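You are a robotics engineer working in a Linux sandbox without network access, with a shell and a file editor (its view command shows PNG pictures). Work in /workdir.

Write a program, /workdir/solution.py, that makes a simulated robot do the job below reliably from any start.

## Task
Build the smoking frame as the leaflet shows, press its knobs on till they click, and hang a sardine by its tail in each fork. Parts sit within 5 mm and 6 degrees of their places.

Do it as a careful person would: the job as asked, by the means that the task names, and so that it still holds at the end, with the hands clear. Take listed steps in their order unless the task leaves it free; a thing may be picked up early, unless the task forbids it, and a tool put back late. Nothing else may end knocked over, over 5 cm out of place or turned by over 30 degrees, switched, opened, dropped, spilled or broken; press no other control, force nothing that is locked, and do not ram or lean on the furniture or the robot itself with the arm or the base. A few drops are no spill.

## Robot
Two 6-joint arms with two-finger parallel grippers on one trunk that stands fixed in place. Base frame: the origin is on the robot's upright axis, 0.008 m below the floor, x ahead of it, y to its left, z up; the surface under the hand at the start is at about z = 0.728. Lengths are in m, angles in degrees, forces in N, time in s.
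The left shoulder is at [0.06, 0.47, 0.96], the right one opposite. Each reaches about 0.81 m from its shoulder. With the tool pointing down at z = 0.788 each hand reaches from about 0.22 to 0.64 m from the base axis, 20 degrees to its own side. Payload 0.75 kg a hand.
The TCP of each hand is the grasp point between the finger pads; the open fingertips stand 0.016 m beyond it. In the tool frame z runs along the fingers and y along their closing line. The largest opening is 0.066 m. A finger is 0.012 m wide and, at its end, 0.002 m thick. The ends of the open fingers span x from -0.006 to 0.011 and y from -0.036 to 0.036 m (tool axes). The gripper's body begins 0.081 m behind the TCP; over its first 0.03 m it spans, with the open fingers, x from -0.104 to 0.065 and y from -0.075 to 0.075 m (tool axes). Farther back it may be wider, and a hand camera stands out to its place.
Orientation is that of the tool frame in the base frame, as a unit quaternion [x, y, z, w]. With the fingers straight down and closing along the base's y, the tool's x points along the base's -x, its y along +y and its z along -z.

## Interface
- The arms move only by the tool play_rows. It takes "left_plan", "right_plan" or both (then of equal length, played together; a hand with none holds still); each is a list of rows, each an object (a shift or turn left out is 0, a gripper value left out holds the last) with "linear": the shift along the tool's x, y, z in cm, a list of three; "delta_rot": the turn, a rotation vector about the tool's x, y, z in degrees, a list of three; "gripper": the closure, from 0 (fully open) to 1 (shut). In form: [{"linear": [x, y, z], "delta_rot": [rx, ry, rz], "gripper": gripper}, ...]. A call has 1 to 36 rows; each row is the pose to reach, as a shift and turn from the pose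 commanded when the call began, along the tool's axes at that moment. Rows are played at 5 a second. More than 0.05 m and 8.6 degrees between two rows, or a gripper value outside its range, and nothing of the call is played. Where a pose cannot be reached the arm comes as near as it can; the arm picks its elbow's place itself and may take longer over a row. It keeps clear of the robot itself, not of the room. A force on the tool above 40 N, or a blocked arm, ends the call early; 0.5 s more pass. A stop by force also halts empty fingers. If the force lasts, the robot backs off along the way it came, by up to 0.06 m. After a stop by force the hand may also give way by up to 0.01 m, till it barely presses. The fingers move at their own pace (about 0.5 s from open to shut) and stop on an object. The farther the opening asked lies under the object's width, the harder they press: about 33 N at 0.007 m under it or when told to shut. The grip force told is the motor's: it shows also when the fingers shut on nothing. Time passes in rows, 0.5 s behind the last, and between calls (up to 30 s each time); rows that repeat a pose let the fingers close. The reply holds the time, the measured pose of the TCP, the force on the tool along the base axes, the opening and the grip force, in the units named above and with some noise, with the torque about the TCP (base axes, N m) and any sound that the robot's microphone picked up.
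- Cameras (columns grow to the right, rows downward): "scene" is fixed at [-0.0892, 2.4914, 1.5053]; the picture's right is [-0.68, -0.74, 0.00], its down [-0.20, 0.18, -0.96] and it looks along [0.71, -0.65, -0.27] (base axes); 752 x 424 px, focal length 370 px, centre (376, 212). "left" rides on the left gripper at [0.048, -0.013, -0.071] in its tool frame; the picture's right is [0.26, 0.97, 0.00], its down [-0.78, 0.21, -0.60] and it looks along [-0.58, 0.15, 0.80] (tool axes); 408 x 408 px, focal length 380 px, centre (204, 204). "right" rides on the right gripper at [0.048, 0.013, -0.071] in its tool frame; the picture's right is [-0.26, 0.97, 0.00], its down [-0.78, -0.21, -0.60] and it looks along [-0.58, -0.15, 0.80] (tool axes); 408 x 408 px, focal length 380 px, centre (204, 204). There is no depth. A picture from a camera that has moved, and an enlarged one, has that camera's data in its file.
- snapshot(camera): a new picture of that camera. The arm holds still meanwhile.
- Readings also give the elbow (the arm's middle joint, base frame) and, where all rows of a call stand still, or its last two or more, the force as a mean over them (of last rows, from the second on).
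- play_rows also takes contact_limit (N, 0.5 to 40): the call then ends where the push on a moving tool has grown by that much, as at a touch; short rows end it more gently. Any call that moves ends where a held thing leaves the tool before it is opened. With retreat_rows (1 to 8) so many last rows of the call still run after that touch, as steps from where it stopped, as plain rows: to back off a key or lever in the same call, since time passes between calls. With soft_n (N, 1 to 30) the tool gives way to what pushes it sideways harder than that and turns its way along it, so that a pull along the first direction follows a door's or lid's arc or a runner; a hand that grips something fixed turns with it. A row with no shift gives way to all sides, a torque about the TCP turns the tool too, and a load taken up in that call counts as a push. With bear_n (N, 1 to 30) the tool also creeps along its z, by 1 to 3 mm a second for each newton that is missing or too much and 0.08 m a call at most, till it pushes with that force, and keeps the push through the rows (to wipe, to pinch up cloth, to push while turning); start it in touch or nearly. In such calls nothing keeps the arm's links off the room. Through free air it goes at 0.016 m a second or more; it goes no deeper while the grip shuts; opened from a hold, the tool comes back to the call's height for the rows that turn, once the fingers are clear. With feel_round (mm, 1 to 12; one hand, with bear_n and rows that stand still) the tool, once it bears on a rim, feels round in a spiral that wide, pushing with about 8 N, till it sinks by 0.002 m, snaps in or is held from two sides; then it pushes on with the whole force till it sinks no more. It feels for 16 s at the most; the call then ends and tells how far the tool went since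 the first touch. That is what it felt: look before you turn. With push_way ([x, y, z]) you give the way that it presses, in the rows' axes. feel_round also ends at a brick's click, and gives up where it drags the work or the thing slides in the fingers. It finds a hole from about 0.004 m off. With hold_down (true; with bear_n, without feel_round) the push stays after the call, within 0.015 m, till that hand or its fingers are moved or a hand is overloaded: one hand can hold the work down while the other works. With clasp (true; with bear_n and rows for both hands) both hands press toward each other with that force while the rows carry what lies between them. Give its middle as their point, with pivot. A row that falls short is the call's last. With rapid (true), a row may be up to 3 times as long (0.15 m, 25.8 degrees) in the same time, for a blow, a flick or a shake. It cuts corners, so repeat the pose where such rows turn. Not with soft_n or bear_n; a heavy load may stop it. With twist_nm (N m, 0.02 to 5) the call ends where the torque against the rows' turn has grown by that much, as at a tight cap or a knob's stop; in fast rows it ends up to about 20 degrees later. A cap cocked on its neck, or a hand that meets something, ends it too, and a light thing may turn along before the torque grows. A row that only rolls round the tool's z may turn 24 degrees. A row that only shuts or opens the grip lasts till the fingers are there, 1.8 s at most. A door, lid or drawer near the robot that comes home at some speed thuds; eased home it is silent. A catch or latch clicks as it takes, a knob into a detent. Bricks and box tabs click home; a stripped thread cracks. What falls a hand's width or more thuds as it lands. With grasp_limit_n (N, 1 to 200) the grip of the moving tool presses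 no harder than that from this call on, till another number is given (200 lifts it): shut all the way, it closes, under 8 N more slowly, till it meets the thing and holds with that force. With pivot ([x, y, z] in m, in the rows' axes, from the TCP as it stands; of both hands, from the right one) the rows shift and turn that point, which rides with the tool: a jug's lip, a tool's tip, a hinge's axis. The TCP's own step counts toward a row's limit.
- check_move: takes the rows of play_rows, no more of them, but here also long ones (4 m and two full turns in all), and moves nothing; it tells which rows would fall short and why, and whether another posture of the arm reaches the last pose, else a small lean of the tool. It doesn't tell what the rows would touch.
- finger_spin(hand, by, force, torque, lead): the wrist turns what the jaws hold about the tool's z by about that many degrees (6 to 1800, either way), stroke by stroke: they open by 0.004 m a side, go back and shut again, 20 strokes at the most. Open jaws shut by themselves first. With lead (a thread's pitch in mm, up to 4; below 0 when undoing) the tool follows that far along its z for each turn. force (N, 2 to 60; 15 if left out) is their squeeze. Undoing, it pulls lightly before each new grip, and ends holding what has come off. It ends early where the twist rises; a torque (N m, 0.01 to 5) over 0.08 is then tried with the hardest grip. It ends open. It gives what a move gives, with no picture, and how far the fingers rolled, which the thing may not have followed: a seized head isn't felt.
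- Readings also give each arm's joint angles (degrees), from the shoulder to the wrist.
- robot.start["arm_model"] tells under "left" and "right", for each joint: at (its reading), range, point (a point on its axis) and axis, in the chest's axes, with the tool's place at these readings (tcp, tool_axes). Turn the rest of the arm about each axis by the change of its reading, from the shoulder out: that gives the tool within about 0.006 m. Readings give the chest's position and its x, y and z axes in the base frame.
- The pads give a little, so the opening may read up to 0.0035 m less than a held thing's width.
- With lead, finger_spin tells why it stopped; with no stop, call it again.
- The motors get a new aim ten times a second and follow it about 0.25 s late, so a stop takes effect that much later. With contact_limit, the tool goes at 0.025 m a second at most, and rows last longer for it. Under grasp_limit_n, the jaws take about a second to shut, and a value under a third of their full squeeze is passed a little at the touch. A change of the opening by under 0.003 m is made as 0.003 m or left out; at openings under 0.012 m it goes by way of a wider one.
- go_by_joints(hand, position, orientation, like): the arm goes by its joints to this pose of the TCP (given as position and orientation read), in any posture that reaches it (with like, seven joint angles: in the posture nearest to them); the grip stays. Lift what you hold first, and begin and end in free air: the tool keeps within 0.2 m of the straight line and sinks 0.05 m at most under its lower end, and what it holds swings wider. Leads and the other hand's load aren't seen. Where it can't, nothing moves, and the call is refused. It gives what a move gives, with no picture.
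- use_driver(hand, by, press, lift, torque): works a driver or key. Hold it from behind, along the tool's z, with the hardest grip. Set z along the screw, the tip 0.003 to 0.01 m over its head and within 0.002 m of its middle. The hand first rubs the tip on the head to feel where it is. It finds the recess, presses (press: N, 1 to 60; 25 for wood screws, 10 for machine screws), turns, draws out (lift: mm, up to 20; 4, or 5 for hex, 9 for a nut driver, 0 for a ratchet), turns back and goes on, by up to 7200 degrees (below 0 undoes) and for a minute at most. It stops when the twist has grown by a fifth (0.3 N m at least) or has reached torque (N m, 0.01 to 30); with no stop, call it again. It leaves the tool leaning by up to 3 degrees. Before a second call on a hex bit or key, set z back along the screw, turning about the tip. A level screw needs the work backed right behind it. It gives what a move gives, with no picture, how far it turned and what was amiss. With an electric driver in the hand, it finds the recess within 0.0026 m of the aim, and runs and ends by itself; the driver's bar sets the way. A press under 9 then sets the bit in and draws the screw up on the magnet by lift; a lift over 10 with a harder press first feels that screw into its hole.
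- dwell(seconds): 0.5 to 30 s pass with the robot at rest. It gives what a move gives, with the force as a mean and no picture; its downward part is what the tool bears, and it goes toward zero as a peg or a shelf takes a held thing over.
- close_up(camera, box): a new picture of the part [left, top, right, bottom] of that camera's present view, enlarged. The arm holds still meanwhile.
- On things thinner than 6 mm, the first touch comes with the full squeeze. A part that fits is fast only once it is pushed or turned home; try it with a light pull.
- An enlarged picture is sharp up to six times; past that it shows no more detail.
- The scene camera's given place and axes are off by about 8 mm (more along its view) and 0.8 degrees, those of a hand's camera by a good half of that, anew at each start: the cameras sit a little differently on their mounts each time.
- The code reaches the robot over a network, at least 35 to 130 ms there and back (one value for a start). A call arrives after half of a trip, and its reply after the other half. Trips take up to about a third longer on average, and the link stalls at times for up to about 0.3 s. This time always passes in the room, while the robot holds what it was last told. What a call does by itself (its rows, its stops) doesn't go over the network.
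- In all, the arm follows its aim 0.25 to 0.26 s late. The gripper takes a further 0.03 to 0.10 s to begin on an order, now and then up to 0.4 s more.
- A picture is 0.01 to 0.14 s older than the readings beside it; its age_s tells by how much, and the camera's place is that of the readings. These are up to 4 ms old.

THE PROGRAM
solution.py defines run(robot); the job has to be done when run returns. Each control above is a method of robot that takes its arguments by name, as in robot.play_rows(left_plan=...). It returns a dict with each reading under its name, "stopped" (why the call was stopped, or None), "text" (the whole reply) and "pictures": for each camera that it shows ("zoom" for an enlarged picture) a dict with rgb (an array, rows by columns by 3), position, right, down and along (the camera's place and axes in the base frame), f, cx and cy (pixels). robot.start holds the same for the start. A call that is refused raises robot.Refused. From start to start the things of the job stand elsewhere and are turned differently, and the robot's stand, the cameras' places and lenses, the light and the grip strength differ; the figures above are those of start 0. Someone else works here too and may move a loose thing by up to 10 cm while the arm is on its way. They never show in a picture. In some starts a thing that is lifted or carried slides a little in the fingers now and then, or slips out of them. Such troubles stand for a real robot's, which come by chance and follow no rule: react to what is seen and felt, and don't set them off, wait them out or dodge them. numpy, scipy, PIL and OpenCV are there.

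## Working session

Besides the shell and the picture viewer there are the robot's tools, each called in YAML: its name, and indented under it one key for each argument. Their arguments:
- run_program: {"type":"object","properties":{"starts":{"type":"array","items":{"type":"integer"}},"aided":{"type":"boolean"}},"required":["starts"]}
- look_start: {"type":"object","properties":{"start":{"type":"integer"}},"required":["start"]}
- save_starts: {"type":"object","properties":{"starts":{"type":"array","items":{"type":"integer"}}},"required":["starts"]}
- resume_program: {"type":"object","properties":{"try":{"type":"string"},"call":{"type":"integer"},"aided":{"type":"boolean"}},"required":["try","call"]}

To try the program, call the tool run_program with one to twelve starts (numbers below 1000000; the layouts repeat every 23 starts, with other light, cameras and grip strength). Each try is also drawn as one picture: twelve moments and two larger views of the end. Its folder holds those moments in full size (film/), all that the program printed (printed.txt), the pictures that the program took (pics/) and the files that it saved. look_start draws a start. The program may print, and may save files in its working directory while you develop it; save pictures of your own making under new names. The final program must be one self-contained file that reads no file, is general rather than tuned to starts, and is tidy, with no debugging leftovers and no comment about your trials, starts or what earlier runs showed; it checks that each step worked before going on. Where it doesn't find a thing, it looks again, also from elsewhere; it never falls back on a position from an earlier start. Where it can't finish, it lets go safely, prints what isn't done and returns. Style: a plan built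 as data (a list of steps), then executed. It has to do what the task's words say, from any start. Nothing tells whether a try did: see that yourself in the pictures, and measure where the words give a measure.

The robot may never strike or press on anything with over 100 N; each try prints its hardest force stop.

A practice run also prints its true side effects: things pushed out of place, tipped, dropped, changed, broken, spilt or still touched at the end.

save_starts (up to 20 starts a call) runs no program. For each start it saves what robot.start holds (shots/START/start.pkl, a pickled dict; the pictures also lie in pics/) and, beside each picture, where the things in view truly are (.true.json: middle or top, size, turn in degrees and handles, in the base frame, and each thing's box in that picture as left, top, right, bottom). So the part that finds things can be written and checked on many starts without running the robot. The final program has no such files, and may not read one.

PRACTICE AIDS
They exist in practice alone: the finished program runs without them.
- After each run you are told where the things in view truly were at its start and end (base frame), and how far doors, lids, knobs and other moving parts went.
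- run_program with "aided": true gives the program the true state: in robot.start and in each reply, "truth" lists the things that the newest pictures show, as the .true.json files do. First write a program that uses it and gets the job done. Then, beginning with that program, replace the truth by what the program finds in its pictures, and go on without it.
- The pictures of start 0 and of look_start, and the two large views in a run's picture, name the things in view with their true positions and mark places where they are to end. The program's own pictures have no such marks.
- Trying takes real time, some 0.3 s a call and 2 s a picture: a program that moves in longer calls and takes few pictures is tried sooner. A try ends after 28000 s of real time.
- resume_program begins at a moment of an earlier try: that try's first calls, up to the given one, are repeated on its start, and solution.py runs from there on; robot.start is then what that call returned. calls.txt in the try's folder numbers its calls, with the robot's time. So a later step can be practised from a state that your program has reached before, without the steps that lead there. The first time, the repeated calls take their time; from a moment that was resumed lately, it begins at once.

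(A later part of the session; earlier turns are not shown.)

```bash
cd /workdir && ls && cat runs/013_start8/out.txt && wc -l src/*.py && cat build.sh exp/harness.py dev.py mont.py
```

```text
__pycache__
build.sh
dev.py
exp
mont.py
my
pics
runs
shots
solution.py
src
start0
t1.py
t10.py
t11.py
t12.py
t2.py
t3.py
t4.py
t5.py
t6.py
t7.py
t8.py
t9.py
tab.py
right [ 61.  13. 118. -96.  39. -69.] 31.2 0.64
right [  -7.  -18.  150.   68.   31. -163.] 6.8 0.72
right [ 81.  58.  33. -68. 107. -83.] 2.4 0.72
right [33. 22. 95. 22. 47. -1.] 1.1 0.64
right [-26.  12. 147.  75.  83. -48.] 0.8 0.74
right [ 70.  51.  46. -31.  94.  47.] 0.4 0.64
right [ 69.  20. 106. -48.  59.  31.] 0.4 0.72
right [ 51. -22. 142. -20.  32.  14.] 0.4 0.75
right [ 12.  14. 102.  41.  65. -34.] 0.3 0.65
right [  2.  15. 130.  83.  63. -43.] 0.3 0.68
right [  46.   33.   72.  -30.   51. -117.] 0.5 0.53
right [ 86.  -6. 134. -90.  61. -77.] 0.3 0.73
right [ 59.   8. 111. -70.  43. -79.] 0.2 0.65
right [  34.  -18.  117.  -20.   35. -116.] 0.3 0.67
right [ 15.   4. 123.  52.  48. -41.] 0.2 0.68
right [ 73. -19. 137. -36.  49.  44.] 0.2 0.76
right [ 77.  19. 110. -61.  72.   3.] 0.2 0.72
right [ 62.  45.  61. -43.  82. -23.] 0.3 0.64
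left [ 19.  21.  98.  42.  58. -54.] 39.7 0.57
left [51. 51. 33.  5. 79. 70.] 10.8 0.6
left [ 74.   5. 124. -84.  55. -29.] 6.3 0.68
left [  64.   53.   30.  -44.   83. -107.] 1.6 0.57
left [ 13.  26. 115.  87.  64. -27.] 0.6 0.66
left [43. 24. 89. 27. 42. 34.] 0.4 0.63
left [ -6.  13. 123.  97.  63.  67.] 0.5 0.53
left [ 69.  13. 116. -47.  37.  54.] 0.4 0.69
left [ 55.  19. 102. -53.  38. -36.] 0.3 0.61
left [  73.   -6.  132. -109.   29. -106.] 0.3 0.73
left [  88.   51.   61.  -77.   75. -126.] 0.2 0.71
left [  45.   18.   83.  -18.   38. -139.] 0.2 0.53
left [  27.    6.  101.   15.   31. -147.] 0.2 0.54
left [45. 45. 46.  3. 81.  1.] 0.2 0.6
left [44. 33. 80. 15. 45. 21.] 0.2 0.44
left [ 85.  55.  36. -34.  91.  83.] 0.2 0.71
left [51. 35. 64.  5. 61. 57.] 0.2 0.61
left [ 73. -16. 139. -48.  44.  29.] 0.2 0.7
[0.12 0.75 0.52 0.34 1.08 0.27 0.42 0.52 0.63 0.58 0.48 0.41 0.82 0.33 0.3  0.22 0.12 0.25 0.39 0.6  0.18 0.4  0.26 0.35 0.2  0.29 0.18 0.28 0.27 0.26 0.34 0.32 0.19 0.49 0.19 0.11 0.29] [ 0.5765 -0.0533  0.7222] -87.83080897247767
left [-1.6 -6.  -0.7] [-2.8 -7.3 -3.3] [ 0.43  0.44  0.08  0.2   0.36 -0.28 -1.51 -0.47 -1.88 -0.01 -0.01  0.11]
right [ 1.4  1.9 -4. ] [ 0.1  2.2 -5.3] [ 0.61  0.35 -0.   -2.29  0.12  0.29  6.66 -1.37  0.65 -0.01 -0.06 -0.51]
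cpu 45.804411054999996
0.25800336887787934
0.511649287164781
  158 src/a_geom.py
  246 src/b_vision.py
   50 src/c_parts.py
  232 src/d_arm.py
  111 src/e_room.py
  226 src/f_survey.py
 1023 total
#!/bin/bash
cd /workdir; cat src/[a-y]_*.py $1 exp/harness.py > solution.py; python3 -m py_compile solution.py

import pickle, time, traceback
class Logger:
    def __init__(self, robot):
        self._r=robot; self.start=robot.start; self.Refused=robot.Refused; self.n=0; self.tag=None; self.imgs={}
        self.log=[dict(n=0,name='start',kw={},reply=self._strip(robot.start),tag=None)]
    def _strip(self,r):
        for c,p in r.get('pictures',{}).items(): self.imgs[(self.n,c)]=cv2.imencode('.jpg',np.ascontiguousarray(p['rgb'][...,::-1]),[cv2.IMWRITE_JPEG_QUALITY,96,cv2.IMWRITE_JPEG_SAMPLING_FACTOR,cv2.IMWRITE_JPEG_SAMPLING_FACTOR_444])[1].tobytes()
        d=dict(r); d['pictures']={c:{k:v for k,v in p.items() if k!='rgb'} for c,p in r.get('pictures',{}).items()}
        return d
    def note(self,**kw): self.log.append(dict(n=self.n,name='note',kw=kw,reply=None,tag=None))
    def __getattr__(self,name):
        f=getattr(self._r,name)
        def g(**kw):
            self.n+=1
            try: r=f(**kw)
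            except self.Refused as e:
                self.log.append(dict(n=self.n,name=name,kw=kw,reply=None,refused=str(e),tag=self.tag)); raise
            self.log.append(dict(n=self.n,name=name,kw=kw,reply=self._strip(r),tag=self.tag)); return r
        return g
    def save(self): pickle.dump(self.log,open('log.pkl','wb')); pickle.dump(self.imgs,open('imgs.pkl','wb'))
_run=run
def run(robot):
    import sys
    L=Logger(robot);out=sys.stdout;sys.stdout=open('out.txt','w',buffering=1);err=None
    np.set_printoptions(precision=4,suppress=True,linewidth=200)
    try: _run(L)
    except Exception: err=traceback.format_exc();print(err)
    finally: sys.stdout.close();sys.stdout=out;L.save()
    if err: print(err[-600:])
import pickle,glob,json,os,sys
import numpy as np,cv2
np.set_printoptions(precision=3,suppress=True,linewidth=220)
from mont import mont
def load(run):
    run=glob.glob(f'/workdir/runs/{run}*')[0] if not os.path.isdir(f'/workdir/runs/{run}') else f'/workdir/runs/{run}'
    log=pickle.load(open(run+'/log.pkl','rb'))
    last=None;pics=[];imgs=pickle.load(open(run+'/imgs.pkl','rb'))
    for e in log:
        r=e['reply']
        if r is None: continue
        if 'left_position' in r: last=e
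        for c,p in r['pictures'].items():
            cam=e['kw'].get('camera',c)
            pics.append(dict(p,jpg=imgs[(e['n'],c)],cam=cam,n=e['n'],read=last['reply'],tag=last['tag'],truth=r.get('truth'),zoom=c=='zoom'))
    return log,pics
def bgr(p): return cv2.imdecode(np.frombuffer(p['jpg'],np.uint8),1)
def rgb(p): return np.ascontiguousarray(bgr(p)[...,::-1])
def campose(p):
    T=np.eye(4);R=np.column_stack([p['right'],p['down'],p['along']]);u,_,v=np.linalg.svd(R);T[:3,:3]=u@v;T[:3,3]=p['position'];return T
def proj(p,T,X):
    c=(np.asarray(X)-T[:3,3])@T[:3,:3];return c[...,:2]/c[...,2:]*p['f']+[p['cx']-0.5,p['cy']-0.5]
def draw(im,sights,x,scale=2,col=None):
    im=cv2.resize(np.ascontiguousarray(im),None,fx=scale,fy=scale,interpolation=cv2.INTER_CUBIC)
    for s in sights:
        s.measure(x,4);sup=s.support(x)
        for a,g in zip(s.at,sup):
            u,v=np.round((a+0.5)*scale-0.5).astype(int);im[v:v+2,u:u+2]=col or ((0,255,255) if g>0.4 else (0,0,255))
    return im
import sys,cv2,numpy as np,os
def mont(out,files,cols,size=None,label=True):
    ims=[cv2.imread(f) if isinstance(f,str) else f for f in files]
    if size: ims=[cv2.resize(i,(size,int(round(size*i.shape[0]/i.shape[1]))),interpolation=cv2.INTER_AREA if size<i.shape[1] else cv2.INTER_CUBIC) for i in ims]
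    h=max(i.shape[0] for i in ims); w=max(i.shape[1] for i in ims)
    rows=(len(ims)+cols-1)//cols
    m=np.zeros((rows*h,cols*w,3),np.uint8)
    for k,i in enumerate(ims):
        i=np.ascontiguousarray(i)
        if label and isinstance(files[k],str): cv2.putText(i,os.path.basename(files[k])[:-4],(3,14),0,0.5,(0,255,255),1)
        m[k//cols*h:k//cols*h+i.shape[0],k%cols*w:k%cols*w+i.shape[1]]=i
    cv2.imwrite(out,m)
if __name__=='__main__':
    mont(sys.argv[1],sys.argv[4:],int(sys.argv[2]),int(sys.argv[3]))
```

```bash
cd /workdir && cat src/a_geom.py src/b_vision.py src/c_parts.py
```

```text
import itertools
import math

import cv2
import numpy as np
from scipy import ndimage, optimize
from scipy.spatial import ConvexHull
from scipy.spatial.distance import cdist
from scipy.spatial.transform import Rotation

# ---------------------------------------------------------------------------
# Geometry: poses are 4 x 4 matrices, lengths are metres, angles are radians
# ---------------------------------------------------------------------------

MM = 0.001
DEG = math.pi / 180
EX, EY, EZ = np.eye(3)


def vec(*values):
    return np.array(values, float)


def norm(v):
    return np.linalg.norm(v, axis=-1)


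def unit(v):
    v = np.asarray(v, float)
    return v / np.maximum(np.linalg.norm(v, axis=-1, keepdims=True), 1e-12)


def wrap(angle, period=2 * math.pi):
    return (angle + period / 2) % period - period / 2


def rot(vector):
    return cv2.Rodrigues(np.asarray(vector, float))[0]


def rotvec(matrix):
    return Rotation.from_matrix(matrix[:3, :3]).as_rotvec()


def pose(position=(0, 0, 0), rotation=None):
    T = np.eye(4)
    T[:3, 3] = position
    if rotation is not None:
        T[:3, :3] = rotation
    return T


def flat_pose(x, y, z, yaw):
    return pose((x, y, z), rot(EZ * yaw))


def yaw_of(T):
    return math.atan2(T[1, 0], T[0, 0])


def inv(T):
    return pose(-T[:3, :3].T @ T[:3, 3], T[:3, :3].T)


def apply(T, points):
    return np.asarray(points, float) @ T[:3, :3].T + T[:3, 3]


def shifted(T, shift):
    return pose(T[:3, 3] + shift, T[:3, :3])


def turned(T, turn, about):
    R = rot(turn)
    return pose(about + R @ (T[:3, 3] - about), R @ T[:3, :3])


def axes_zy(z, y):
    """The rotation with this z axis whose y axis is nearest to the given one."""
    z = unit(z)
    x = unit(np.cross(y, z))
    return np.column_stack([x, np.cross(z, x), z])


def gap(A, B):
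    """Distance and angle between two poses."""
    return norm(A[:3, 3] - B[:3, 3]), norm(rotvec(A[:3, :3].T @ B[:3, :3]))


def between(A, B, t):
    turn = rotvec(A[:3, :3].T @ B[:3, :3])
    return pose(A[:3, 3] + t * (B[:3, 3] - A[:3, 3]), A[:3, :3] @ rot(t * turn))


class Kinematics:
    """A six-joint arm with a spherical wrist, measured from the robot's arm model."""

    JOINTS = [0, 1, 3, 4, 5, 6]

    def __init__(self, model, chest):
        points = np.array(model["point"]) + chest
        self.shoulder = points[1]
        self.sign = math.copysign(1, model["axis"][0][2])
        self.limits = np.array(model["range"])[self.JOINTS] * DEG
        at = np.array(model["at"])[self.JOINTS] * DEG
        upper = rot(-EZ * self.sign * at[0]) @ (points[3] - points[1])
        self.upper = norm(upper)
        self.crank = math.atan2(upper[0], upper[2]) - at[1]
        self.fore = norm(points[5] - points[3])
        self.hand = norm(np.array(model["tcp"]) + chest - points[5])

    def chain(self, q):
        """The tool's pose, and a point on and the direction of each joint's axis."""
        s = self.sign
        waist = rot(EZ * s * q[0])
        lean = q[1] + self.crank
        elbow = self.shoulder + waist @ vec(math.sin(lean), 0, math.cos(lean)) * self.upper
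        fore = waist @ rot(EY * (q[1] + q[2])) @ rot(EZ * s * q[3])
        wrist = elbow + fore[:, 2] * self.fore
        tool = fore @ rot(EY * q[4]) @ rot(EZ * s * q[5])
        points = np.array([self.shoulder, self.shoulder, elbow, wrist, wrist, wrist])
        axes = np.array([s * EZ, waist[:, 1], waist[:, 1], s * fore[:, 2], fore[:, 1], s * tool[:, 2]])
        return pose(wrist + tool[:, 2] * self.hand, tool), points, axes

    def forward(self, q):
        return self.chain(q)[0]

    def jacobian(self, q):
        T, points, axes = self.chain(q)
        return np.hstack([np.cross(axes, T[:3, 3] - points), axes]).T

    def solutions(self, T, margin=4 * DEG):
        """The postures that reach the pose with this margin to every joint's end."""
        w = T[:3, 3] - T[:3, 2] * self.hand - self.shoulder
        reach = norm(w)
        bend = (reach ** 2 - self.upper ** 2 - self.fore ** 2) / (2 * self.upper * self.fore)
        if abs(bend) > 0.975:
            return []
        bend = math.acos(bend)
        waist = math.atan2(w[1], w[0])
        lean = math.acos(w[2] / reach) - math.atan2(self.fore * math.sin(bend),
                                                    self.upper + self.fore * math.cos(bend))
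        R = (rot(EZ * waist) @ rot(EY * (lean + bend))).T @ T[:3, :3]
        found = []
        for flip in (1, -1):
            q = vec(self.sign * waist, lean - self.crank, bend + self.crank,
                    self.sign * math.atan2(flip * R[1, 2], flip * R[0, 2]),
                    flip * math.acos(min(1.0, max(-1.0, R[2, 2]))),
                    self.sign * math.atan2(flip * R[2, 1], -flip * R[2, 0]))
            if self.slack(q) >= margin:
                found.append(q)
        return found

    def nearest(self, T, like, margin=4 * DEG):
        return min(self.solutions(T, margin), key=lambda q: np.abs(q - like).sum(), default=None)

    def slack(self, q):
        return min((q - self.limits[:, 0]).min(), (self.limits[:, 1] - q).min())


# ---------------------------------------------------------------------------
# Vision: shapes are fitted to the edges in pictures
# ---------------------------------------------------------------------------

class Shape:
    """A rigid thing as sharp edges, round bodies and convex solids; built in millimetres."""

    def __init__(self):
        self.edges = np.zeros((0, 6))
        self.rounds = np.zeros((0, 13))
        self.solids = []

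    def path(self, corners, closed=False):
        corners = np.array(corners, float)
        for a, b in zip(corners, np.roll(corners, -1, 0) if closed else corners[1:]):
            n = max(1, round(norm(b - a)))
            step = np.tile((b - a) / n, (n, 1))
            middles = a + step * (np.arange(n)[:, None] + 0.5)
            self.edges = np.vstack([self.edges, np.hstack([middles, step]) * MM])

    def solid(self, corners):
        corners = np.array(corners, float).reshape(-1, 3) * MM
        hull = ConvexHull(corners)
        self.solids.append((corners[hull.vertices], np.unique(hull.equations.round(6), axis=0)))

    def box(self, low, high, edges=True):
        (x0, y0, z0), (x1, y1, z1) = low, high
        faces = [[(x0, y0, z), (x1, y0, z), (x1, y1, z), (x0, y1, z)] for z in (z0, z1)]
        self.solid(faces)
        for face in faces if edges else []:
            self.path(face, closed=True)

    @staticmethod
    def circle(centre, radius, axis=EZ, count=48):
        R = axes_zy(axis, EY if abs(unit(axis)[1]) < 0.9 else EX)
        t = np.arange(count)[:, None] * 2 * math.pi / count
        return np.asarray(centre, float) + radius * (np.cos(t) * R[:, 0] + np.sin(t) * R[:, 1])

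    def ring(self, centre, radius, axis=EZ):
        self.path(self.circle(centre, radius, axis), closed=True)

    def cone(self, a, b, radius_a, radius_b, flat=1.0, solid=True):
        """A round body from a to b; flat squeezes it along z."""
        a, b = vec(*a), vec(*b)
        R = axes_zy(b - a, EY if abs(unit(b - a)[1]) < 0.9 else EX)
        u, v = R[:, 0] * flat, R[:, 1]
        n = max(1, round(norm(b - a)))
        t = (np.arange(n)[:, None] + 0.5) / n
        r = radius_a + t * (radius_b - radius_a)
        rows = np.hstack([a + t * (b - a), r * u, r * v, np.tile((b - a) / n, (n, 1))]) * MM
        self.rounds = np.vstack([self.rounds, np.hstack([rows, (radius_b - radius_a) / n / r])])
        if solid:
            t = np.arange(10)[:, None] * math.pi / 5
            rim = np.cos(t) * u + np.sin(t) * v
            self.solid([a + radius_a * rim, b + radius_b * rim])

    def outline(self, eye):
        """Points and steps along all edges and silhouettes, as seen from the eye."""
        c, u, v, step, growth = np.split(self.rounds, [3, 6, 9, 12], axis=1)
        a, b, w = (((eye - c) * d).sum(1) / (d * d).sum(1) for d in (u, v, step))
        cosine = (1 + growth[:, 0] * w) / np.maximum(np.hypot(a, b), 1e-9)
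        parts = [self.edges]
        for side in (1, -1):
            t = (np.arctan2(b, a) + side * np.arccos(np.clip(cosine, -1, 1)))[:, None]
            out = np.cos(t) * u + np.sin(t) * v
            parts.append(np.hstack([c + out, step + growth * out])[np.abs(cosine) < 0.97])
        rows = np.vstack(parts)
        return rows[:, :3], rows[:, 3:]

    def hides(self, eye, points, margin=-0.2 * MM):
        """Which of the points the solids, grown by the margin, hide from the eye."""
        hidden = np.zeros(len(points), bool)
        for _, planes in self.solids:
            start = planes[:, :3] @ eye + planes[:, 3] - margin
            rate = (points - eye) @ planes[:, :3].T + 1e-12
            t = -start / rate
            enter = np.where(rate < 0, t, 0).max(1)
            leave = np.where(rate > 0, t, 1).min(1)
            hidden |= np.maximum(enter, 0) < np.minimum(leave, 1)
        return hidden


class Picture:
    """A picture with its lens, its camera's estimated pose and what stands in the way in it."""

    def __init__(self, data, camera):
        self.rgb = np.asarray(data["rgb"])
        self.f = data["f"]
        self.centre = vec(data["cx"], data["cy"]) - 0.5
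        self.size = vec(*self.rgb.shape[1::-1])
        self.camera = camera
        self.screens = []
        self.maps = {}
        self.smooth = cv2.GaussianBlur(self.rgb.astype(np.float32), (0, 0), 0.7)

    def pixels(self, points):
        """Where points given in the camera's frame show."""
        return points[..., :2] / np.maximum(points[..., 2:], 1e-4) * self.f + self.centre

    def project(self, points):
        return self.pixels(apply(inv(self.camera), points))

    def rays(self, pixels):
        flat = (np.asarray(pixels, float) - self.centre) / self.f
        return np.concatenate([flat, np.ones_like(flat[..., :1])], -1) @ self.camera[:3, :3].T

    def on_plane(self, pixels, z):
        rays = self.rays(pixels)
        return self.camera[:3, 3] + rays * (z - self.camera[2, 3]) / rays[..., 2:]

    def inside(self, pixels, border=3):
        return np.all((pixels >= border) & (pixels <= self.size - 1 - border), axis=-1)

    def sample(self, pixels, image=None):
        image = self.smooth if image is None else image
        grid = pixels.astype(np.float32).reshape(len(pixels), -1, 2)
        values = cv2.remap(image, grid, None, cv2.INTER_LINEAR, borderMode=cv2.BORDER_REPLICATE)
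        return values.reshape(pixels.shape[:-1] + image.shape[2:])

    def open_view(self):
        """1 where neither the fingers nor anything else known stands before the camera."""
        mask = np.ones(self.rgb.shape[:2], np.float32)
        for shape, T, _ in self.screens:
            for corners, _ in shape.solids:
                seen = apply(T, corners)
                if seen[:, 2].max() > 0.01:
                    pixels = self.pixels(np.maximum(seen, (-9, -9, 0.005)))
                    cv2.fillConvexPoly(mask, cv2.convexHull(pixels.round().astype(np.int32)), 0)
        return cv2.erode(mask, np.ones((11, 11)))

    def edge_maps(self, blur):
        """For twelve directions of a normal, how clearly an edge runs near each pixel."""
        if blur not in self.maps:
            gx = cv2.Sobel(self.smooth, -1, 1, 0) / 8
            gy = cv2.Sobel(self.smooth, -1, 0, 1) / 8
            slope = [norm(gx * math.cos(a) + gy * math.sin(a)) for a in np.arange(12) * math.pi / 12]
            disc = cv2.getStructuringElement(cv2.MORPH_ELLIPSE, (2 * blur + 1,) * 2)
            maps = []
            for k in range(12):
                clear = np.maximum(slope[k] - 2 * slope[(k + 6) % 12], 0).astype(np.float32)
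                near = cv2.dilate(clear ** 2 / (clear ** 2 + 6.0 ** 2), disc)
                maps.append(cv2.GaussianBlur(near, (0, 0), 0.6 * blur))
            self.maps = {blur: np.array(maps)}
        return self.maps[blur]


class Sighting:
    """A shape in a picture; place(x) is its pose in the camera's frame for the unknowns x."""

    def __init__(self, picture, shape, place, others=(), weight=1.0):
        self.picture, self.shape, self.place = picture, shape, place
        self.others, self.weight = others, weight

    def pick(self, x, spacing=3.0):
        """Choose evenly spaced visible points of the outline."""
        picture, T = self.picture, self.place(x)
        points, steps = self.shape.outline(inv(T)[:3, 3])
        seen = apply(T, points)
        at = picture.pixels(seen)
        along = picture.pixels(apply(T, points + steps)) - at
        length = norm(along) * (picture.inside(at) & (seen[:, 2] > 0.02))
        spacing = max(spacing, length.sum() / 900)
        keep = np.flatnonzero(np.diff(np.floor(np.cumsum(length) / spacing), prepend=0) > 0)
        screens = [(self.shape, T, -0.2 * MM)] + picture.screens
        screens += [(shape, place(x), margin) for shape, place, margin in self.others]
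        for shape, S, margin in screens:
            if len(keep):
                keep = keep[~shape.hides(inv(S)[:3, 3], apply(inv(S), seen[keep]), margin)]
        self.points, self.at, self.along = points[keep], at[keep], unit(along[keep])
        self.normal = self.along[:, ::-1] * (1, -1)

    def measure(self, x, reach):
        """Find the edges that cross the outline's normals within reach pixels."""
        self.pick(x)
        if not len(self.points):
            self.offsets = self.strength = np.zeros((0, 1))
            return
        s = np.arange(-reach - 1, reach + 1.1, 0.5)
        grid = (self.at[:, None, None] + s[None, :, None, None] * self.normal[:, None, None]
                + vec(-1.5, 0, 1.5)[None, None, :, None] * self.along[:, None, None])
        colours = self.picture.sample(grid)
        profile = colours.mean(2)
        slope = norm(profile[:, 2:] - profile[:, :-2])
        sideways = norm(colours[:, 2:-2, 2] - colours[:, 2:-2, 0]) / 3
        before, here, after = slope[:, :-2], slope[:, 1:-1], slope[:, 2:]
        clear = np.maximum(here - sideways, 0) * ((here >= before) & (here > after))
        strength = clear ** 2 / (clear ** 2 + 7.0 ** 2)
        offsets = s[2:-2] + 0.25 * np.clip((after - before) / (2 * here - before - after + 1e-6), -1, 1)
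        best = np.argsort(-strength, axis=1)[:, :6]
        self.offsets = np.take_along_axis(offsets, best, 1)
        self.strength = np.take_along_axis(strength, best, 1)

    def travel(self, x):
        """How far each point has moved along its normal since it was picked."""
        return ((self.picture.pixels(apply(self.place(x), self.points)) - self.at) * self.normal).sum(1)

    def support(self, x, width=1.0):
        """For each point, how well an edge of the picture agrees with it (0 to 1)."""
        miss = self.offsets - self.travel(x)[:, None]
        return (self.strength * np.exp(-0.5 * (miss / width) ** 2)).max(1)


def slide(sightings, x, reach, blur=2):
    """The shift in pixels that best lays the outlines of one picture on its edges, and its score."""
    maps = sightings[0].picture.edge_maps(blur)
    height, width = maps.shape[1:]
    total, count = np.zeros((2 * reach + 1,) * 2, np.float32), 0
    for s in sightings:
        s.pick(x, 2.0 + blur)
        bins = np.round(np.arctan2(s.normal[:, 1], s.normal[:, 0]) * 12 / math.pi).astype(int) % 12
        for (u, v), k in zip(np.round(s.at).astype(int) - reach, bins):
            patch = maps[k, max(v, 0):min(v + len(total), height), max(u, 0):min(u + len(total), width)]
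            total[max(-v, 0):max(-v, 0) + patch.shape[0], max(-u, 0):max(-u, 0) + patch.shape[1]] += patch
        count += len(bins)
    v, u = np.unravel_index(total.argmax(), total.shape)
    return vec(u - reach, v - reach), total.max() / max(count, 1)


def slopes(function, x, sigma):
    base = function(x)
    return np.column_stack([(function(x + d) - base) / 1e-3 for d in np.diag(sigma) * 1e-3])


def refine(sightings, x, sigma, widths=(4, 2.5, 1.5, 1.0, 0.7)):
    """Pull the outlines onto the nearest edges; the unknowns are expected within sigma of zero."""
    x, sigma = np.array(x, float), np.asarray(sigma, float)
    for width in widths:
        for s in sightings:
            s.measure(x, int(2.5 * width + 2))
        rates = [slopes(s.travel, x, sigma) for s in sightings]
        for _ in range(4):
            H, g = np.eye(len(x)), -x / sigma
            for s, J in zip(sightings, rates):
                miss = s.offsets - s.travel(x)[:, None]
                odds = s.strength * np.exp(-0.5 * (miss / width) ** 2)
                share = odds / (odds.sum(1, keepdims=True) + 0.15) * s.weight * 0.3 / width ** 2
                H += J.T @ (J * share.sum(1)[:, None])
                g += J.T @ (share * miss).sum(1)
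            x = x + np.linalg.solve(H, g) * sigma
    return x, H / np.outer(sigma, sigma)


def twist(x):
    return pose(x[:3], rot(x[3:6]))


# ---------------------------------------------------------------------------
# The parts, in millimetres
# ---------------------------------------------------------------------------

SOCKET_X, SOCKET_Y, SOCKET_TOP, PLATE_TOP = 190.0, 31.0, 37.0, 7.0
SEAT_X, SEAT_Y = 86.0, -11.0


def base_shape():
    """Origin under the plate's middle; x runs along it and the sockets stand on the +y side."""
    s = Shape()
    s.box((-210, -55, 0), (210, 55, PLATE_TOP), edges=False)
    s.path([(x * 209.6, y * 54.6, PLATE_TOP) for x, y in ((-1, -1), (1, -1), (1, 1), (-1, 1))], closed=True)
    for side in (1, -1):
        foot, top = ((side * SOCKET_X, SOCKET_Y, z) for z in (PLATE_TOP, SOCKET_TOP))
        s.cone(foot, top, 11.1, 11.1)
        s.ring(foot, 11.1)
        s.ring(top, 11.1)
        s.ring(top, 7.3)
        corners = [vec(side * SEAT_X + x * 84, SEAT_Y + y * 31, PLATE_TOP)
                   for x, y in ((-1, -1), (1, -1), (1, 1), (-1, 1))]
        inner = [c - 2 * np.sign(c - (side * SEAT_X, SEAT_Y, PLATE_TOP)) for c in corners]
        for loop, rise in itertools.product((corners, inner), (0, 6)):
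            s.path(np.array(loop) + EZ * rise, closed=True)
        for k in range(4):
            wall = np.array([corners[k - 1], corners[k], inner[k - 1], inner[k]])
            s.solid([wall, wall + EZ * 6])
    return s


def finger_shape(side):
    """One finger in the tool's frame, with the gripper shut."""
    s = Shape()
    front, back = vec(6, 0.1, 16), vec(-2.2, -0.6, 13.8)
    corners = np.array([front, back, back + 55 * vec(-0.4, 0.126, -1), front + 55 * vec(0.2, 0.126, -1),
                        front + (0, 1.4, 0), front + (0, 1.4, 0) + 55 * vec(0.2, 0.43, -1),
                        back + 55 * vec(-0.4, 0.43, -1)]) * (1, side, 1)
    s.solid(corners)
    s.path(corners[[5, 4, 0, 1, 2]])
    return s


BASE = base_shape()
FINGERS = {side: finger_shape(side) for side in (1, -1)}
FINGER_INSIDE = [(4.5, 0.3, 14), (-1.3, -0.3, 12.5), (2, 0, 13.5), (-4.5, 0.6, 4), (-10.5, 2.5, -11), (7.5, 4, 6), (10.5, 10.5, -9)]
FINGER_OUTSIDE = [(5.5, -1, 18), (-3, -1.6, 15), (2, -1.3, 16.5), (-7.5, 0, 4), (-13.5, 1.8, -11), (9.5, 7, 6), (12.5, 13.5, -9)]
FINGER_DOUBT = 10 * MM
VIEWS = 18
```

```bash
cd /workdir && cat src/d_arm.py src/e_room.py
```

```text
# ---------------------------------------------------------------------------
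# One arm: its readings, its calibration and moves that allow for soft joints
# ---------------------------------------------------------------------------

class Trouble(Exception):
    """A step did not work; it may be tried again."""


class Stopped(Trouble):
    """A move ended early."""


class Arm:
    """Poses and postures here are true ones; only the rows sent are in the motors' terms."""

    OPEN = 0.066
    # Unknowns: the camera's shift and turn on its mount, six joint offsets, and the give
    # under gravity of shoulder, elbow and wrist.
    DOUBT = np.r_[[5 * MM] * 3, [0.5 * DEG] * 3, vec(2, 1.5, 1.5, 4, 3, 4) * DEG, vec(0.05, 0.05, 0.3) * DEG]

    def __init__(self, robot, side):
        start = robot.start
        model = start["arm_model"][side]
        self.robot, self.side = robot, side
        self.kin = Kinematics(model, vec(*start["chest position"]))
        self.motors = np.array(model["at"])[Kinematics.JOINTS] * DEG
        self.stated_mount = inv(self.kin.forward(self.motors)) @ self.stated_camera(start["pictures"][side])
        self.errors = np.zeros(len(self.DOUBT))
        self.read(start)
        self.aim = self.motors - self.band(self.motors)[0]
        self.command = self.kin.forward(self.aim)
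        self.command_known = False
        self.held = None

    @staticmethod
    def stated_camera(data):
        u, _, v = np.linalg.svd(np.column_stack([data["right"], data["down"], data["along"]]))
        return pose(data["position"], u @ v)

    def read(self, reply):
        """Take the readings over; the tool's pose sharpens the rounded joint angles."""
        q = np.array(reply[self.side + "_joint angles"])[Kinematics.JOINTS] * DEG
        T, J = self.kin.forward(q), self.kin.jacobian(q)
        turn = rotvec(Rotation.from_quat(reply[self.side + "_orientation"]).as_matrix() @ T[:3, :3].T)
        miss = np.r_[reply[self.side + "_position"] - T[:3, 3], turn, np.zeros(6)]
        weight = 1 / np.r_[[0.12 * MM] * 3, [0.07 * DEG] * 3, [0.03 * DEG] * 6]
        self.motors = q + np.linalg.lstsq(np.vstack([J, np.eye(6)]) * weight[:, None], miss * weight, rcond=None)[0]
        self.width = reply[self.side + "_width"]
        self.force = vec(*reply[self.side + "_wrist_force"])
        self.heard = reply["text"]

    def weight(self, q):
        """The torque of the arm's own weight about each joint."""
        T, points, axes = self.kin.chain(q)
        torque = np.zeros(6)
        for mass, centre, joints in ((0.8, (points[1] + points[2]) / 2, 2), (0.75, (points[2] + points[3]) / 2, 3),
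                                     (0.8, apply(T, (-0.01, 0, -0.11)), 6)):
            lever = centre - points[:joints]
            torque[:joints] += 9.81 * mass * (lever[:, 0] * axes[:joints, 1] - lever[:, 1] * axes[:joints, 0])
        return torque

    def band(self, q):
        """How far each joint sags from its aim, and how far friction holds it to either side."""
        torque = self.weight(q)
        sag = torque * vec(0, 0.135, 0.23, 0.75, 0.3, 0)
        friction = np.abs(torque) * vec(0, 0.1, 0.13, 0, 0, 0) + vec(0.27, 0, 0, 0.1, 0.1, 0.22)
        return sag * DEG, friction * DEG

    def misreading(self, motors, errors):
        return errors[6:12] + self.weight(motors) * np.r_[0, errors[12:15], errors[14], 0]

    def mount(self, errors=None):
        errors = self.errors if errors is None else errors
        return pose(self.stated_mount[:3, 3] + errors[:3], rot(errors[3:6]) @ self.stated_mount[:3, :3])

    def camera(self, motors, errors):
        return self.kin.forward(motors + self.misreading(motors, errors)) @ self.mount(errors)

    @property
    def q(self):
        return self.motors + self.misreading(self.motors, self.errors)

    @property
    def tool(self):
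        return self.kin.forward(self.q)

    # -- pictures

    def finger_place(self, side, width, errors=None):
        return inv(self.mount(errors)) @ pose((0, side * width / 2, 0))

    def develop(self, data):
        picture = Picture(data, None)
        picture.arm, picture.motors, picture.width = self, self.motors, self.width
        return self.register(picture)

    def register(self, picture):
        """Give a picture its camera's pose and the fingers' places by the present calibration."""
        picture.camera = self.camera(picture.motors, self.errors)
        picture.screens = [(FINGERS[side], self.finger_place(side, picture.width), 1.2 * MM) for side in FINGERS]
        return picture

    def snapshot(self):
        return self.develop(self.robot.snapshot(camera=self.side)["pictures"][self.side])

    # -- moves

    def send(self, aims, grip=None, **options):
        """Play the motors' aims as rows; returns why they were stopped, if they were."""
        for first in range(0, len(aims), 36):
            part = aims[first:first + 36]
            poses = [self.kin.forward(aim) for aim in part]
            rows = []
            for T in poses:
                step = inv(self.command) @ T
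                rows.append({"linear": (step[:3, 3] * 100).tolist(), "delta_rot": (rotvec(step) / DEG).tolist()})
                if grip is not None:
                    rows[-1]["gripper"] = float(np.clip(1 - grip / self.OPEN, 0, 1))
            try:
                reply = self.robot.play_rows(**{self.side + "_plan": rows}, **options)
            except self.robot.Refused as refusal:
                raise Trouble(f"a move was refused: {refusal}") from refusal
            self.read(reply)
            self.track([self.aim] + part, reply["stopped"])
            if reply["stopped"]:
                return reply["stopped"]
        return None

    def track(self, aims, stopped):
        """Keep count of the commanded pose, from which the next rows are measured."""
        measured = self.kin.forward(self.motors)
        self.aim = aims[-1]
        if stopped and "row's line" in stopped:
            line = [a + t * (b - a) for a, b in zip(aims, aims[1:]) for t in np.linspace(0, 1, 8)]
            self.aim = min(line, key=lambda aim: gap(self.kin.forward(aim), measured)[0])
        elif stopped or gap(self.kin.forward(self.aim), measured)[0] > 0.06:
            self.aim = self.motors
        self.command = self.kin.forward(self.aim)
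        self.command_known = self.command_known and self.aim is aims[-1]

    def restate_command(self):
        """In free air, command the present aim absolutely, so that it is known exactly again."""
        if self.command_known:
            return
        try:
            reply = self.robot.go_by_joints(
                hand=self.side, position=self.command[:3, 3].tolist(),
                orientation=Rotation.from_matrix(self.command[:3, :3]).as_quat().tolist(),
                like=np.insert(self.aim / DEG, 2, 0).tolist())
        except self.robot.Refused:
            return
        self.read(reply)
        self.command_known = not reply["stopped"]

    def follow(self, postures, step=0.035, turn=7 * DEG, grip=None, **options):
        """Go through the postures, easing in and out, with sag and friction allowed for."""
        corners = [self.q] + list(postures)
        dense = np.array(corners[:1] + [q for a, b in zip(corners, corners[1:])
                                        for q in np.linspace(a, b, 2 + int(np.abs(b - a).max() / DEG))[1:]])
        poses = [self.kin.forward(q) for q in dense]
        rows = np.cumsum([0] + [max(vec(*gap(a, b)) / (step, turn)) + 1e-9 for a, b in zip(poses, poses[1:])])
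        count = math.ceil(rows[-1]) + 2
        pace = np.minimum(1, np.minimum(np.arange(count) + 1, count - np.arange(count)) / 3)
        marks = np.r_[0, np.cumsum(pace)] / pace.sum() * rows[-1]
        path = np.column_stack([np.interp(marks, rows, dense[:, j]) for j in range(6)])
        sag, friction = self.band(self.motors)
        lead = np.clip((self.aim + sag - self.motors) / np.maximum(friction, 1e-4), -1, 1)
        aims = []
        for before, q in zip(path, path[1:]):
            sag, friction = self.band(q)
            lead = np.clip(lead + np.clip((q - before) / (0.06 * DEG), -1.2, 1.2), -1, 1)
            aims.append(q - self.misreading(q, self.errors) - sag + lead * friction)
        return self.send(aims + aims[-1:] * 2, grip, **options)

    def straight(self, poses, like=None):
        """The postures along straight lines through the poses, or None where they jump or end."""
        q = self.q if like is None else like
        postures = []
        for A, B in zip([self.kin.forward(q)] + list(poses), poses):
            count = math.ceil(max(vec(*gap(A, B)) / (0.008, 3 * DEG)) + 1e-6)
            for k in range(count):
                following = self.kin.nearest(between(A, B, (k + 1) / count), q, DEG)
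                if following is None or np.abs(following - q).max() > 25 * DEG:
                    return None
                q = following
                postures.append(q)
        return postures

    def line(self, *poses, step=0.008, turn=3 * DEG, touch=None, grip=None):
        """Move straight; with touch (N) it returns whether something was met."""
        postures = self.straight(poses)
        if postures is None:
            raise Trouble("a straight move is out of reach")
        stopped = self.follow(postures, step, turn, grip, **({"contact_limit": touch} if touch else {}))
        if stopped and not (touch and "force" in stopped):
            raise Stopped(stopped)
        return bool(stopped)

    def settle(self, goal, slack=(1, 1, 2), twist_slack=(1, 1, 1), point=(0, 0, 0), frame=np.eye(3), tries=7):
        """Nudge single joints till the tool's point is at its goal within slack (mm, degrees)."""
        scale = 1 / np.r_[vec(*slack) * MM, vec(*twist_slack) * DEG]
        to_frame = np.kron(np.eye(2), frame.T) * scale[:, None]
        scatter = vec(0.05, 0.1, 0.12, 0.13, 0.13, 0.13) * DEG
        for attempt in range(tries + 1):
            tool, J = self.tool, self.kin.jacobian(self.q)
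            J[:3] += np.cross(J[3:].T, tool[:3, :3] @ point).T
            J = to_frame @ J
            miss = to_frame @ np.r_[apply(goal, point) - apply(tool, point), rotvec(goal[:3, :3] @ tool[:3, :3].T)]
            if np.abs(miss).max() <= 1 or attempt == tries:
                break
            choices = []
            for used in map(np.array, list(itertools.product((0, 1), repeat=6))[1:]):
                move = np.linalg.solve((J * used).T @ (J * used) + np.eye(6) / (4 * DEG) ** 2, (J * used).T @ miss)
                choices.append((np.sum((J @ move - miss) ** 2) + np.sum((J * scatter * used) ** 2), move))
            move = min(choices, key=lambda choice: choice[0])[1]
            move = move / max(1, np.abs(move).max() / (2 * DEG))
            sag, friction = self.band(self.motors)
            way = np.sign(move) * (np.abs(move) > 0.02 * DEG)
            lead = np.clip(way * (self.aim + sag - self.motors), friction, 1.5 * friction + 0.5 * DEG)
            rest = np.clip(self.aim + sag - self.motors, -0.4 * friction, 0.4 * friction)
            stopped = self.send([self.motors + move - sag + np.where(way, way * lead, rest)] * 3)
            if stopped:
                raise Stopped(stopped)
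        return np.abs(miss).max()

    def open(self, width=OPEN):
        self.send([self.aim] * 4, width)

    def shut(self, force=200):
        self.send([self.aim] * 6, 0.0, grasp_limit_n=force)


# ---------------------------------------------------------------------------
# The room: what the arms have to keep clear of, and ways through it
# ---------------------------------------------------------------------------

def gripper_balls():
    """Balls (x, y, z, radius, share of the opening) that cover the gripper in the tool's frame."""
    balls = []
    for side in (1, -1):
        for xs, y, z, r in (((-1, 4), 2, 13.5, 2.5), ((-3, 5), 3.5, 6, 3.5), ((-6, 6), 6, -4, 5),
                            ((-9, 7), 10, -18, 7.5), ((-14, 8), 14, -36, 10), ((-20, 10), 14, -62, 15)):
            balls += [(x, side * y, z, r, side * 500) for x in xs]
    balls += [(x, y, -99, 21, 0) for x in (-18, 18) for y in (-57, -28, 0, 28, 57)]
    balls += [(-84, y, z, 22, 0) for y in (-8, 8) for z in (-105, -130)]
    balls += [(-50, 0, -135, 25, 0), (0, 0, -140, 38, 0), (0, 0, -195, 42, 0), (54, -13, -80, 15, 0), (54, 13, -80, 15, 0)]
    return np.array(balls, float) * MM


def block(T, low, high):
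    """An obstacle: a box given by two corners (mm) in the frame T."""
    low, high = vec(*low) * MM, vec(*high) * MM
    return inv(T @ pose((low + high) / 2)), np.abs(high - low) / 2


class Room:
    GRIPPER = gripper_balls()
    TRUNK = [block(np.eye(4), (-400, -620, 775), (180, 620, 833)),
             block(np.eye(4), (-300, -90, 833), (-90, 90, 1600))]

    def __init__(self, arms):
        self.arms = arms
        self.table = 0.722
        self.things = []
        self.unknown = [block(pose((0, 0, self.table)), (590, -1500, 0), (1500, 1500, 280)),
                        block(pose((0, 0, self.table)), (0, -1500, 0), (1500, 1500, 80))]
        self.rng = np.random.default_rng(0)

    def other(self, arm):
        return next(a for a in self.arms if a is not arm)

    def hand_balls(self, tool, width):
        centres = self.GRIPPER[:, :3] + np.outer(self.GRIPPER[:, 4], EY) * width
        return np.column_stack([apply(tool, centres), self.GRIPPER[:, 3]])

    def balls(self, arm, q, width, load=None):
        tool, points, _ = arm.kin.chain(q)
        links = np.vstack([np.linspace(points[1], points[2], 7)[2:], np.linspace(points[2], points[3], 9)[1:]])
        balls = [self.hand_balls(tool, width), np.column_stack([links, np.full(len(links), 0.042)])]
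        if load is not None:
            balls.append(np.column_stack([apply(tool, load[:, :3]), load[:, 3]]))
        return np.vstack(balls)

    def gauge(self, arm=None, without=()):
        """A function that tells how much room some balls have; with an arm, the other arm counts."""
        blocks = self.TRUNK + self.unknown + [b for t in self.things if t not in without for b in t.blocks()]
        frames, halves = (np.array(part) for part in zip(*blocks))
        if arm is not None:
            other = self.other(arm)
            rival = self.balls(other, other.q, other.width)

        def room(balls):
            local = balls[:, :3] @ frames[:, :3, :3].transpose(0, 2, 1) + frames[:, None, :3, 3]
            outside = np.abs(local) - halves[:, None]
            distance = (norm(np.maximum(outside, 0)) + np.minimum(outside.max(2), 0)).min(0)
            distance = np.minimum(distance, balls[:, 2] - self.table)
            if arm is not None:
                distance = np.minimum(distance, (cdist(balls[:, :3], rival[:, :3]) - rival[:, 3]).min(1) - 0.02)
            return (distance - balls[:, 3]).min()
        return room

    def route(self, arm, goal, margin=0.03):
        """Postures that lead the arm, with what it holds, to the goal; None if no way is found."""
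        gauge = self.gauge(arm, without=[arm.held])
        load = arm.held.load() if arm.held else None
        start = arm.q

        def room(q):
            return gauge(self.balls(arm, q, arm.width if arm.held else arm.OPEN, load))
        ends = [(q, room(q) - 2 * MM) for q in (start, goal)]

        def free(a, b):
            steps = np.linspace(a, b, 2 + int(np.abs((b - a) * (1, 1, 1, 0.5, 0.5, 0.4)).max() / (1.5 * DEG)))
            for q in self.rng.permutation(steps):
                needed = min([margin] + [has + 0.04 * np.abs(q - end).max() for end, has in ends])
                if room(q) < needed:
                    return False
            return True

        def raised(q, by):
            for inward in (0, 0.4, 1):
                T = arm.kin.forward(q)
                shift = by * (EZ + inward * unit((arm.kin.shoulder - T[:3, 3]) * (1, 1, 0)))
                higher = arm.kin.nearest(shifted(T, shift), q, DEG)
                if higher is not None and np.abs(higher - q).max() < 70 * DEG:
                    return higher
            return q - vec(0, 2, 0, 0, 0, 0) * by

        def candidates():
            yield [goal]
            for by in (0.04, 0.08, 0.14, 0.22, 0.3):
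                yield from ([raised(start, by), goal], [raised(goal, by), goal],
                            [raised(start, by), raised(goal, by), goal])
            for _ in range(150):
                a, b = (raised(q, self.rng.uniform(0, 0.25)) for q in (start, goal))
                ways = [a + t * (b - a) + (self.rng.normal(size=6) * (15, 15, 15, 20, 15, 20) - (0, 20, 0, 0, 0, 0)) * DEG
                        for t in np.sort(self.rng.uniform(0, 1, self.rng.integers(1, 3)))]
                if all(arm.kin.slack(q) > 8 * DEG and q[4] > 15 * DEG for q in ways):
                    yield from (ways + [goal], [a] + ways + [b, goal])

        return next((way for way in candidates() if all(free(a, b) for a, b in zip([start] + way, way))), None)
```

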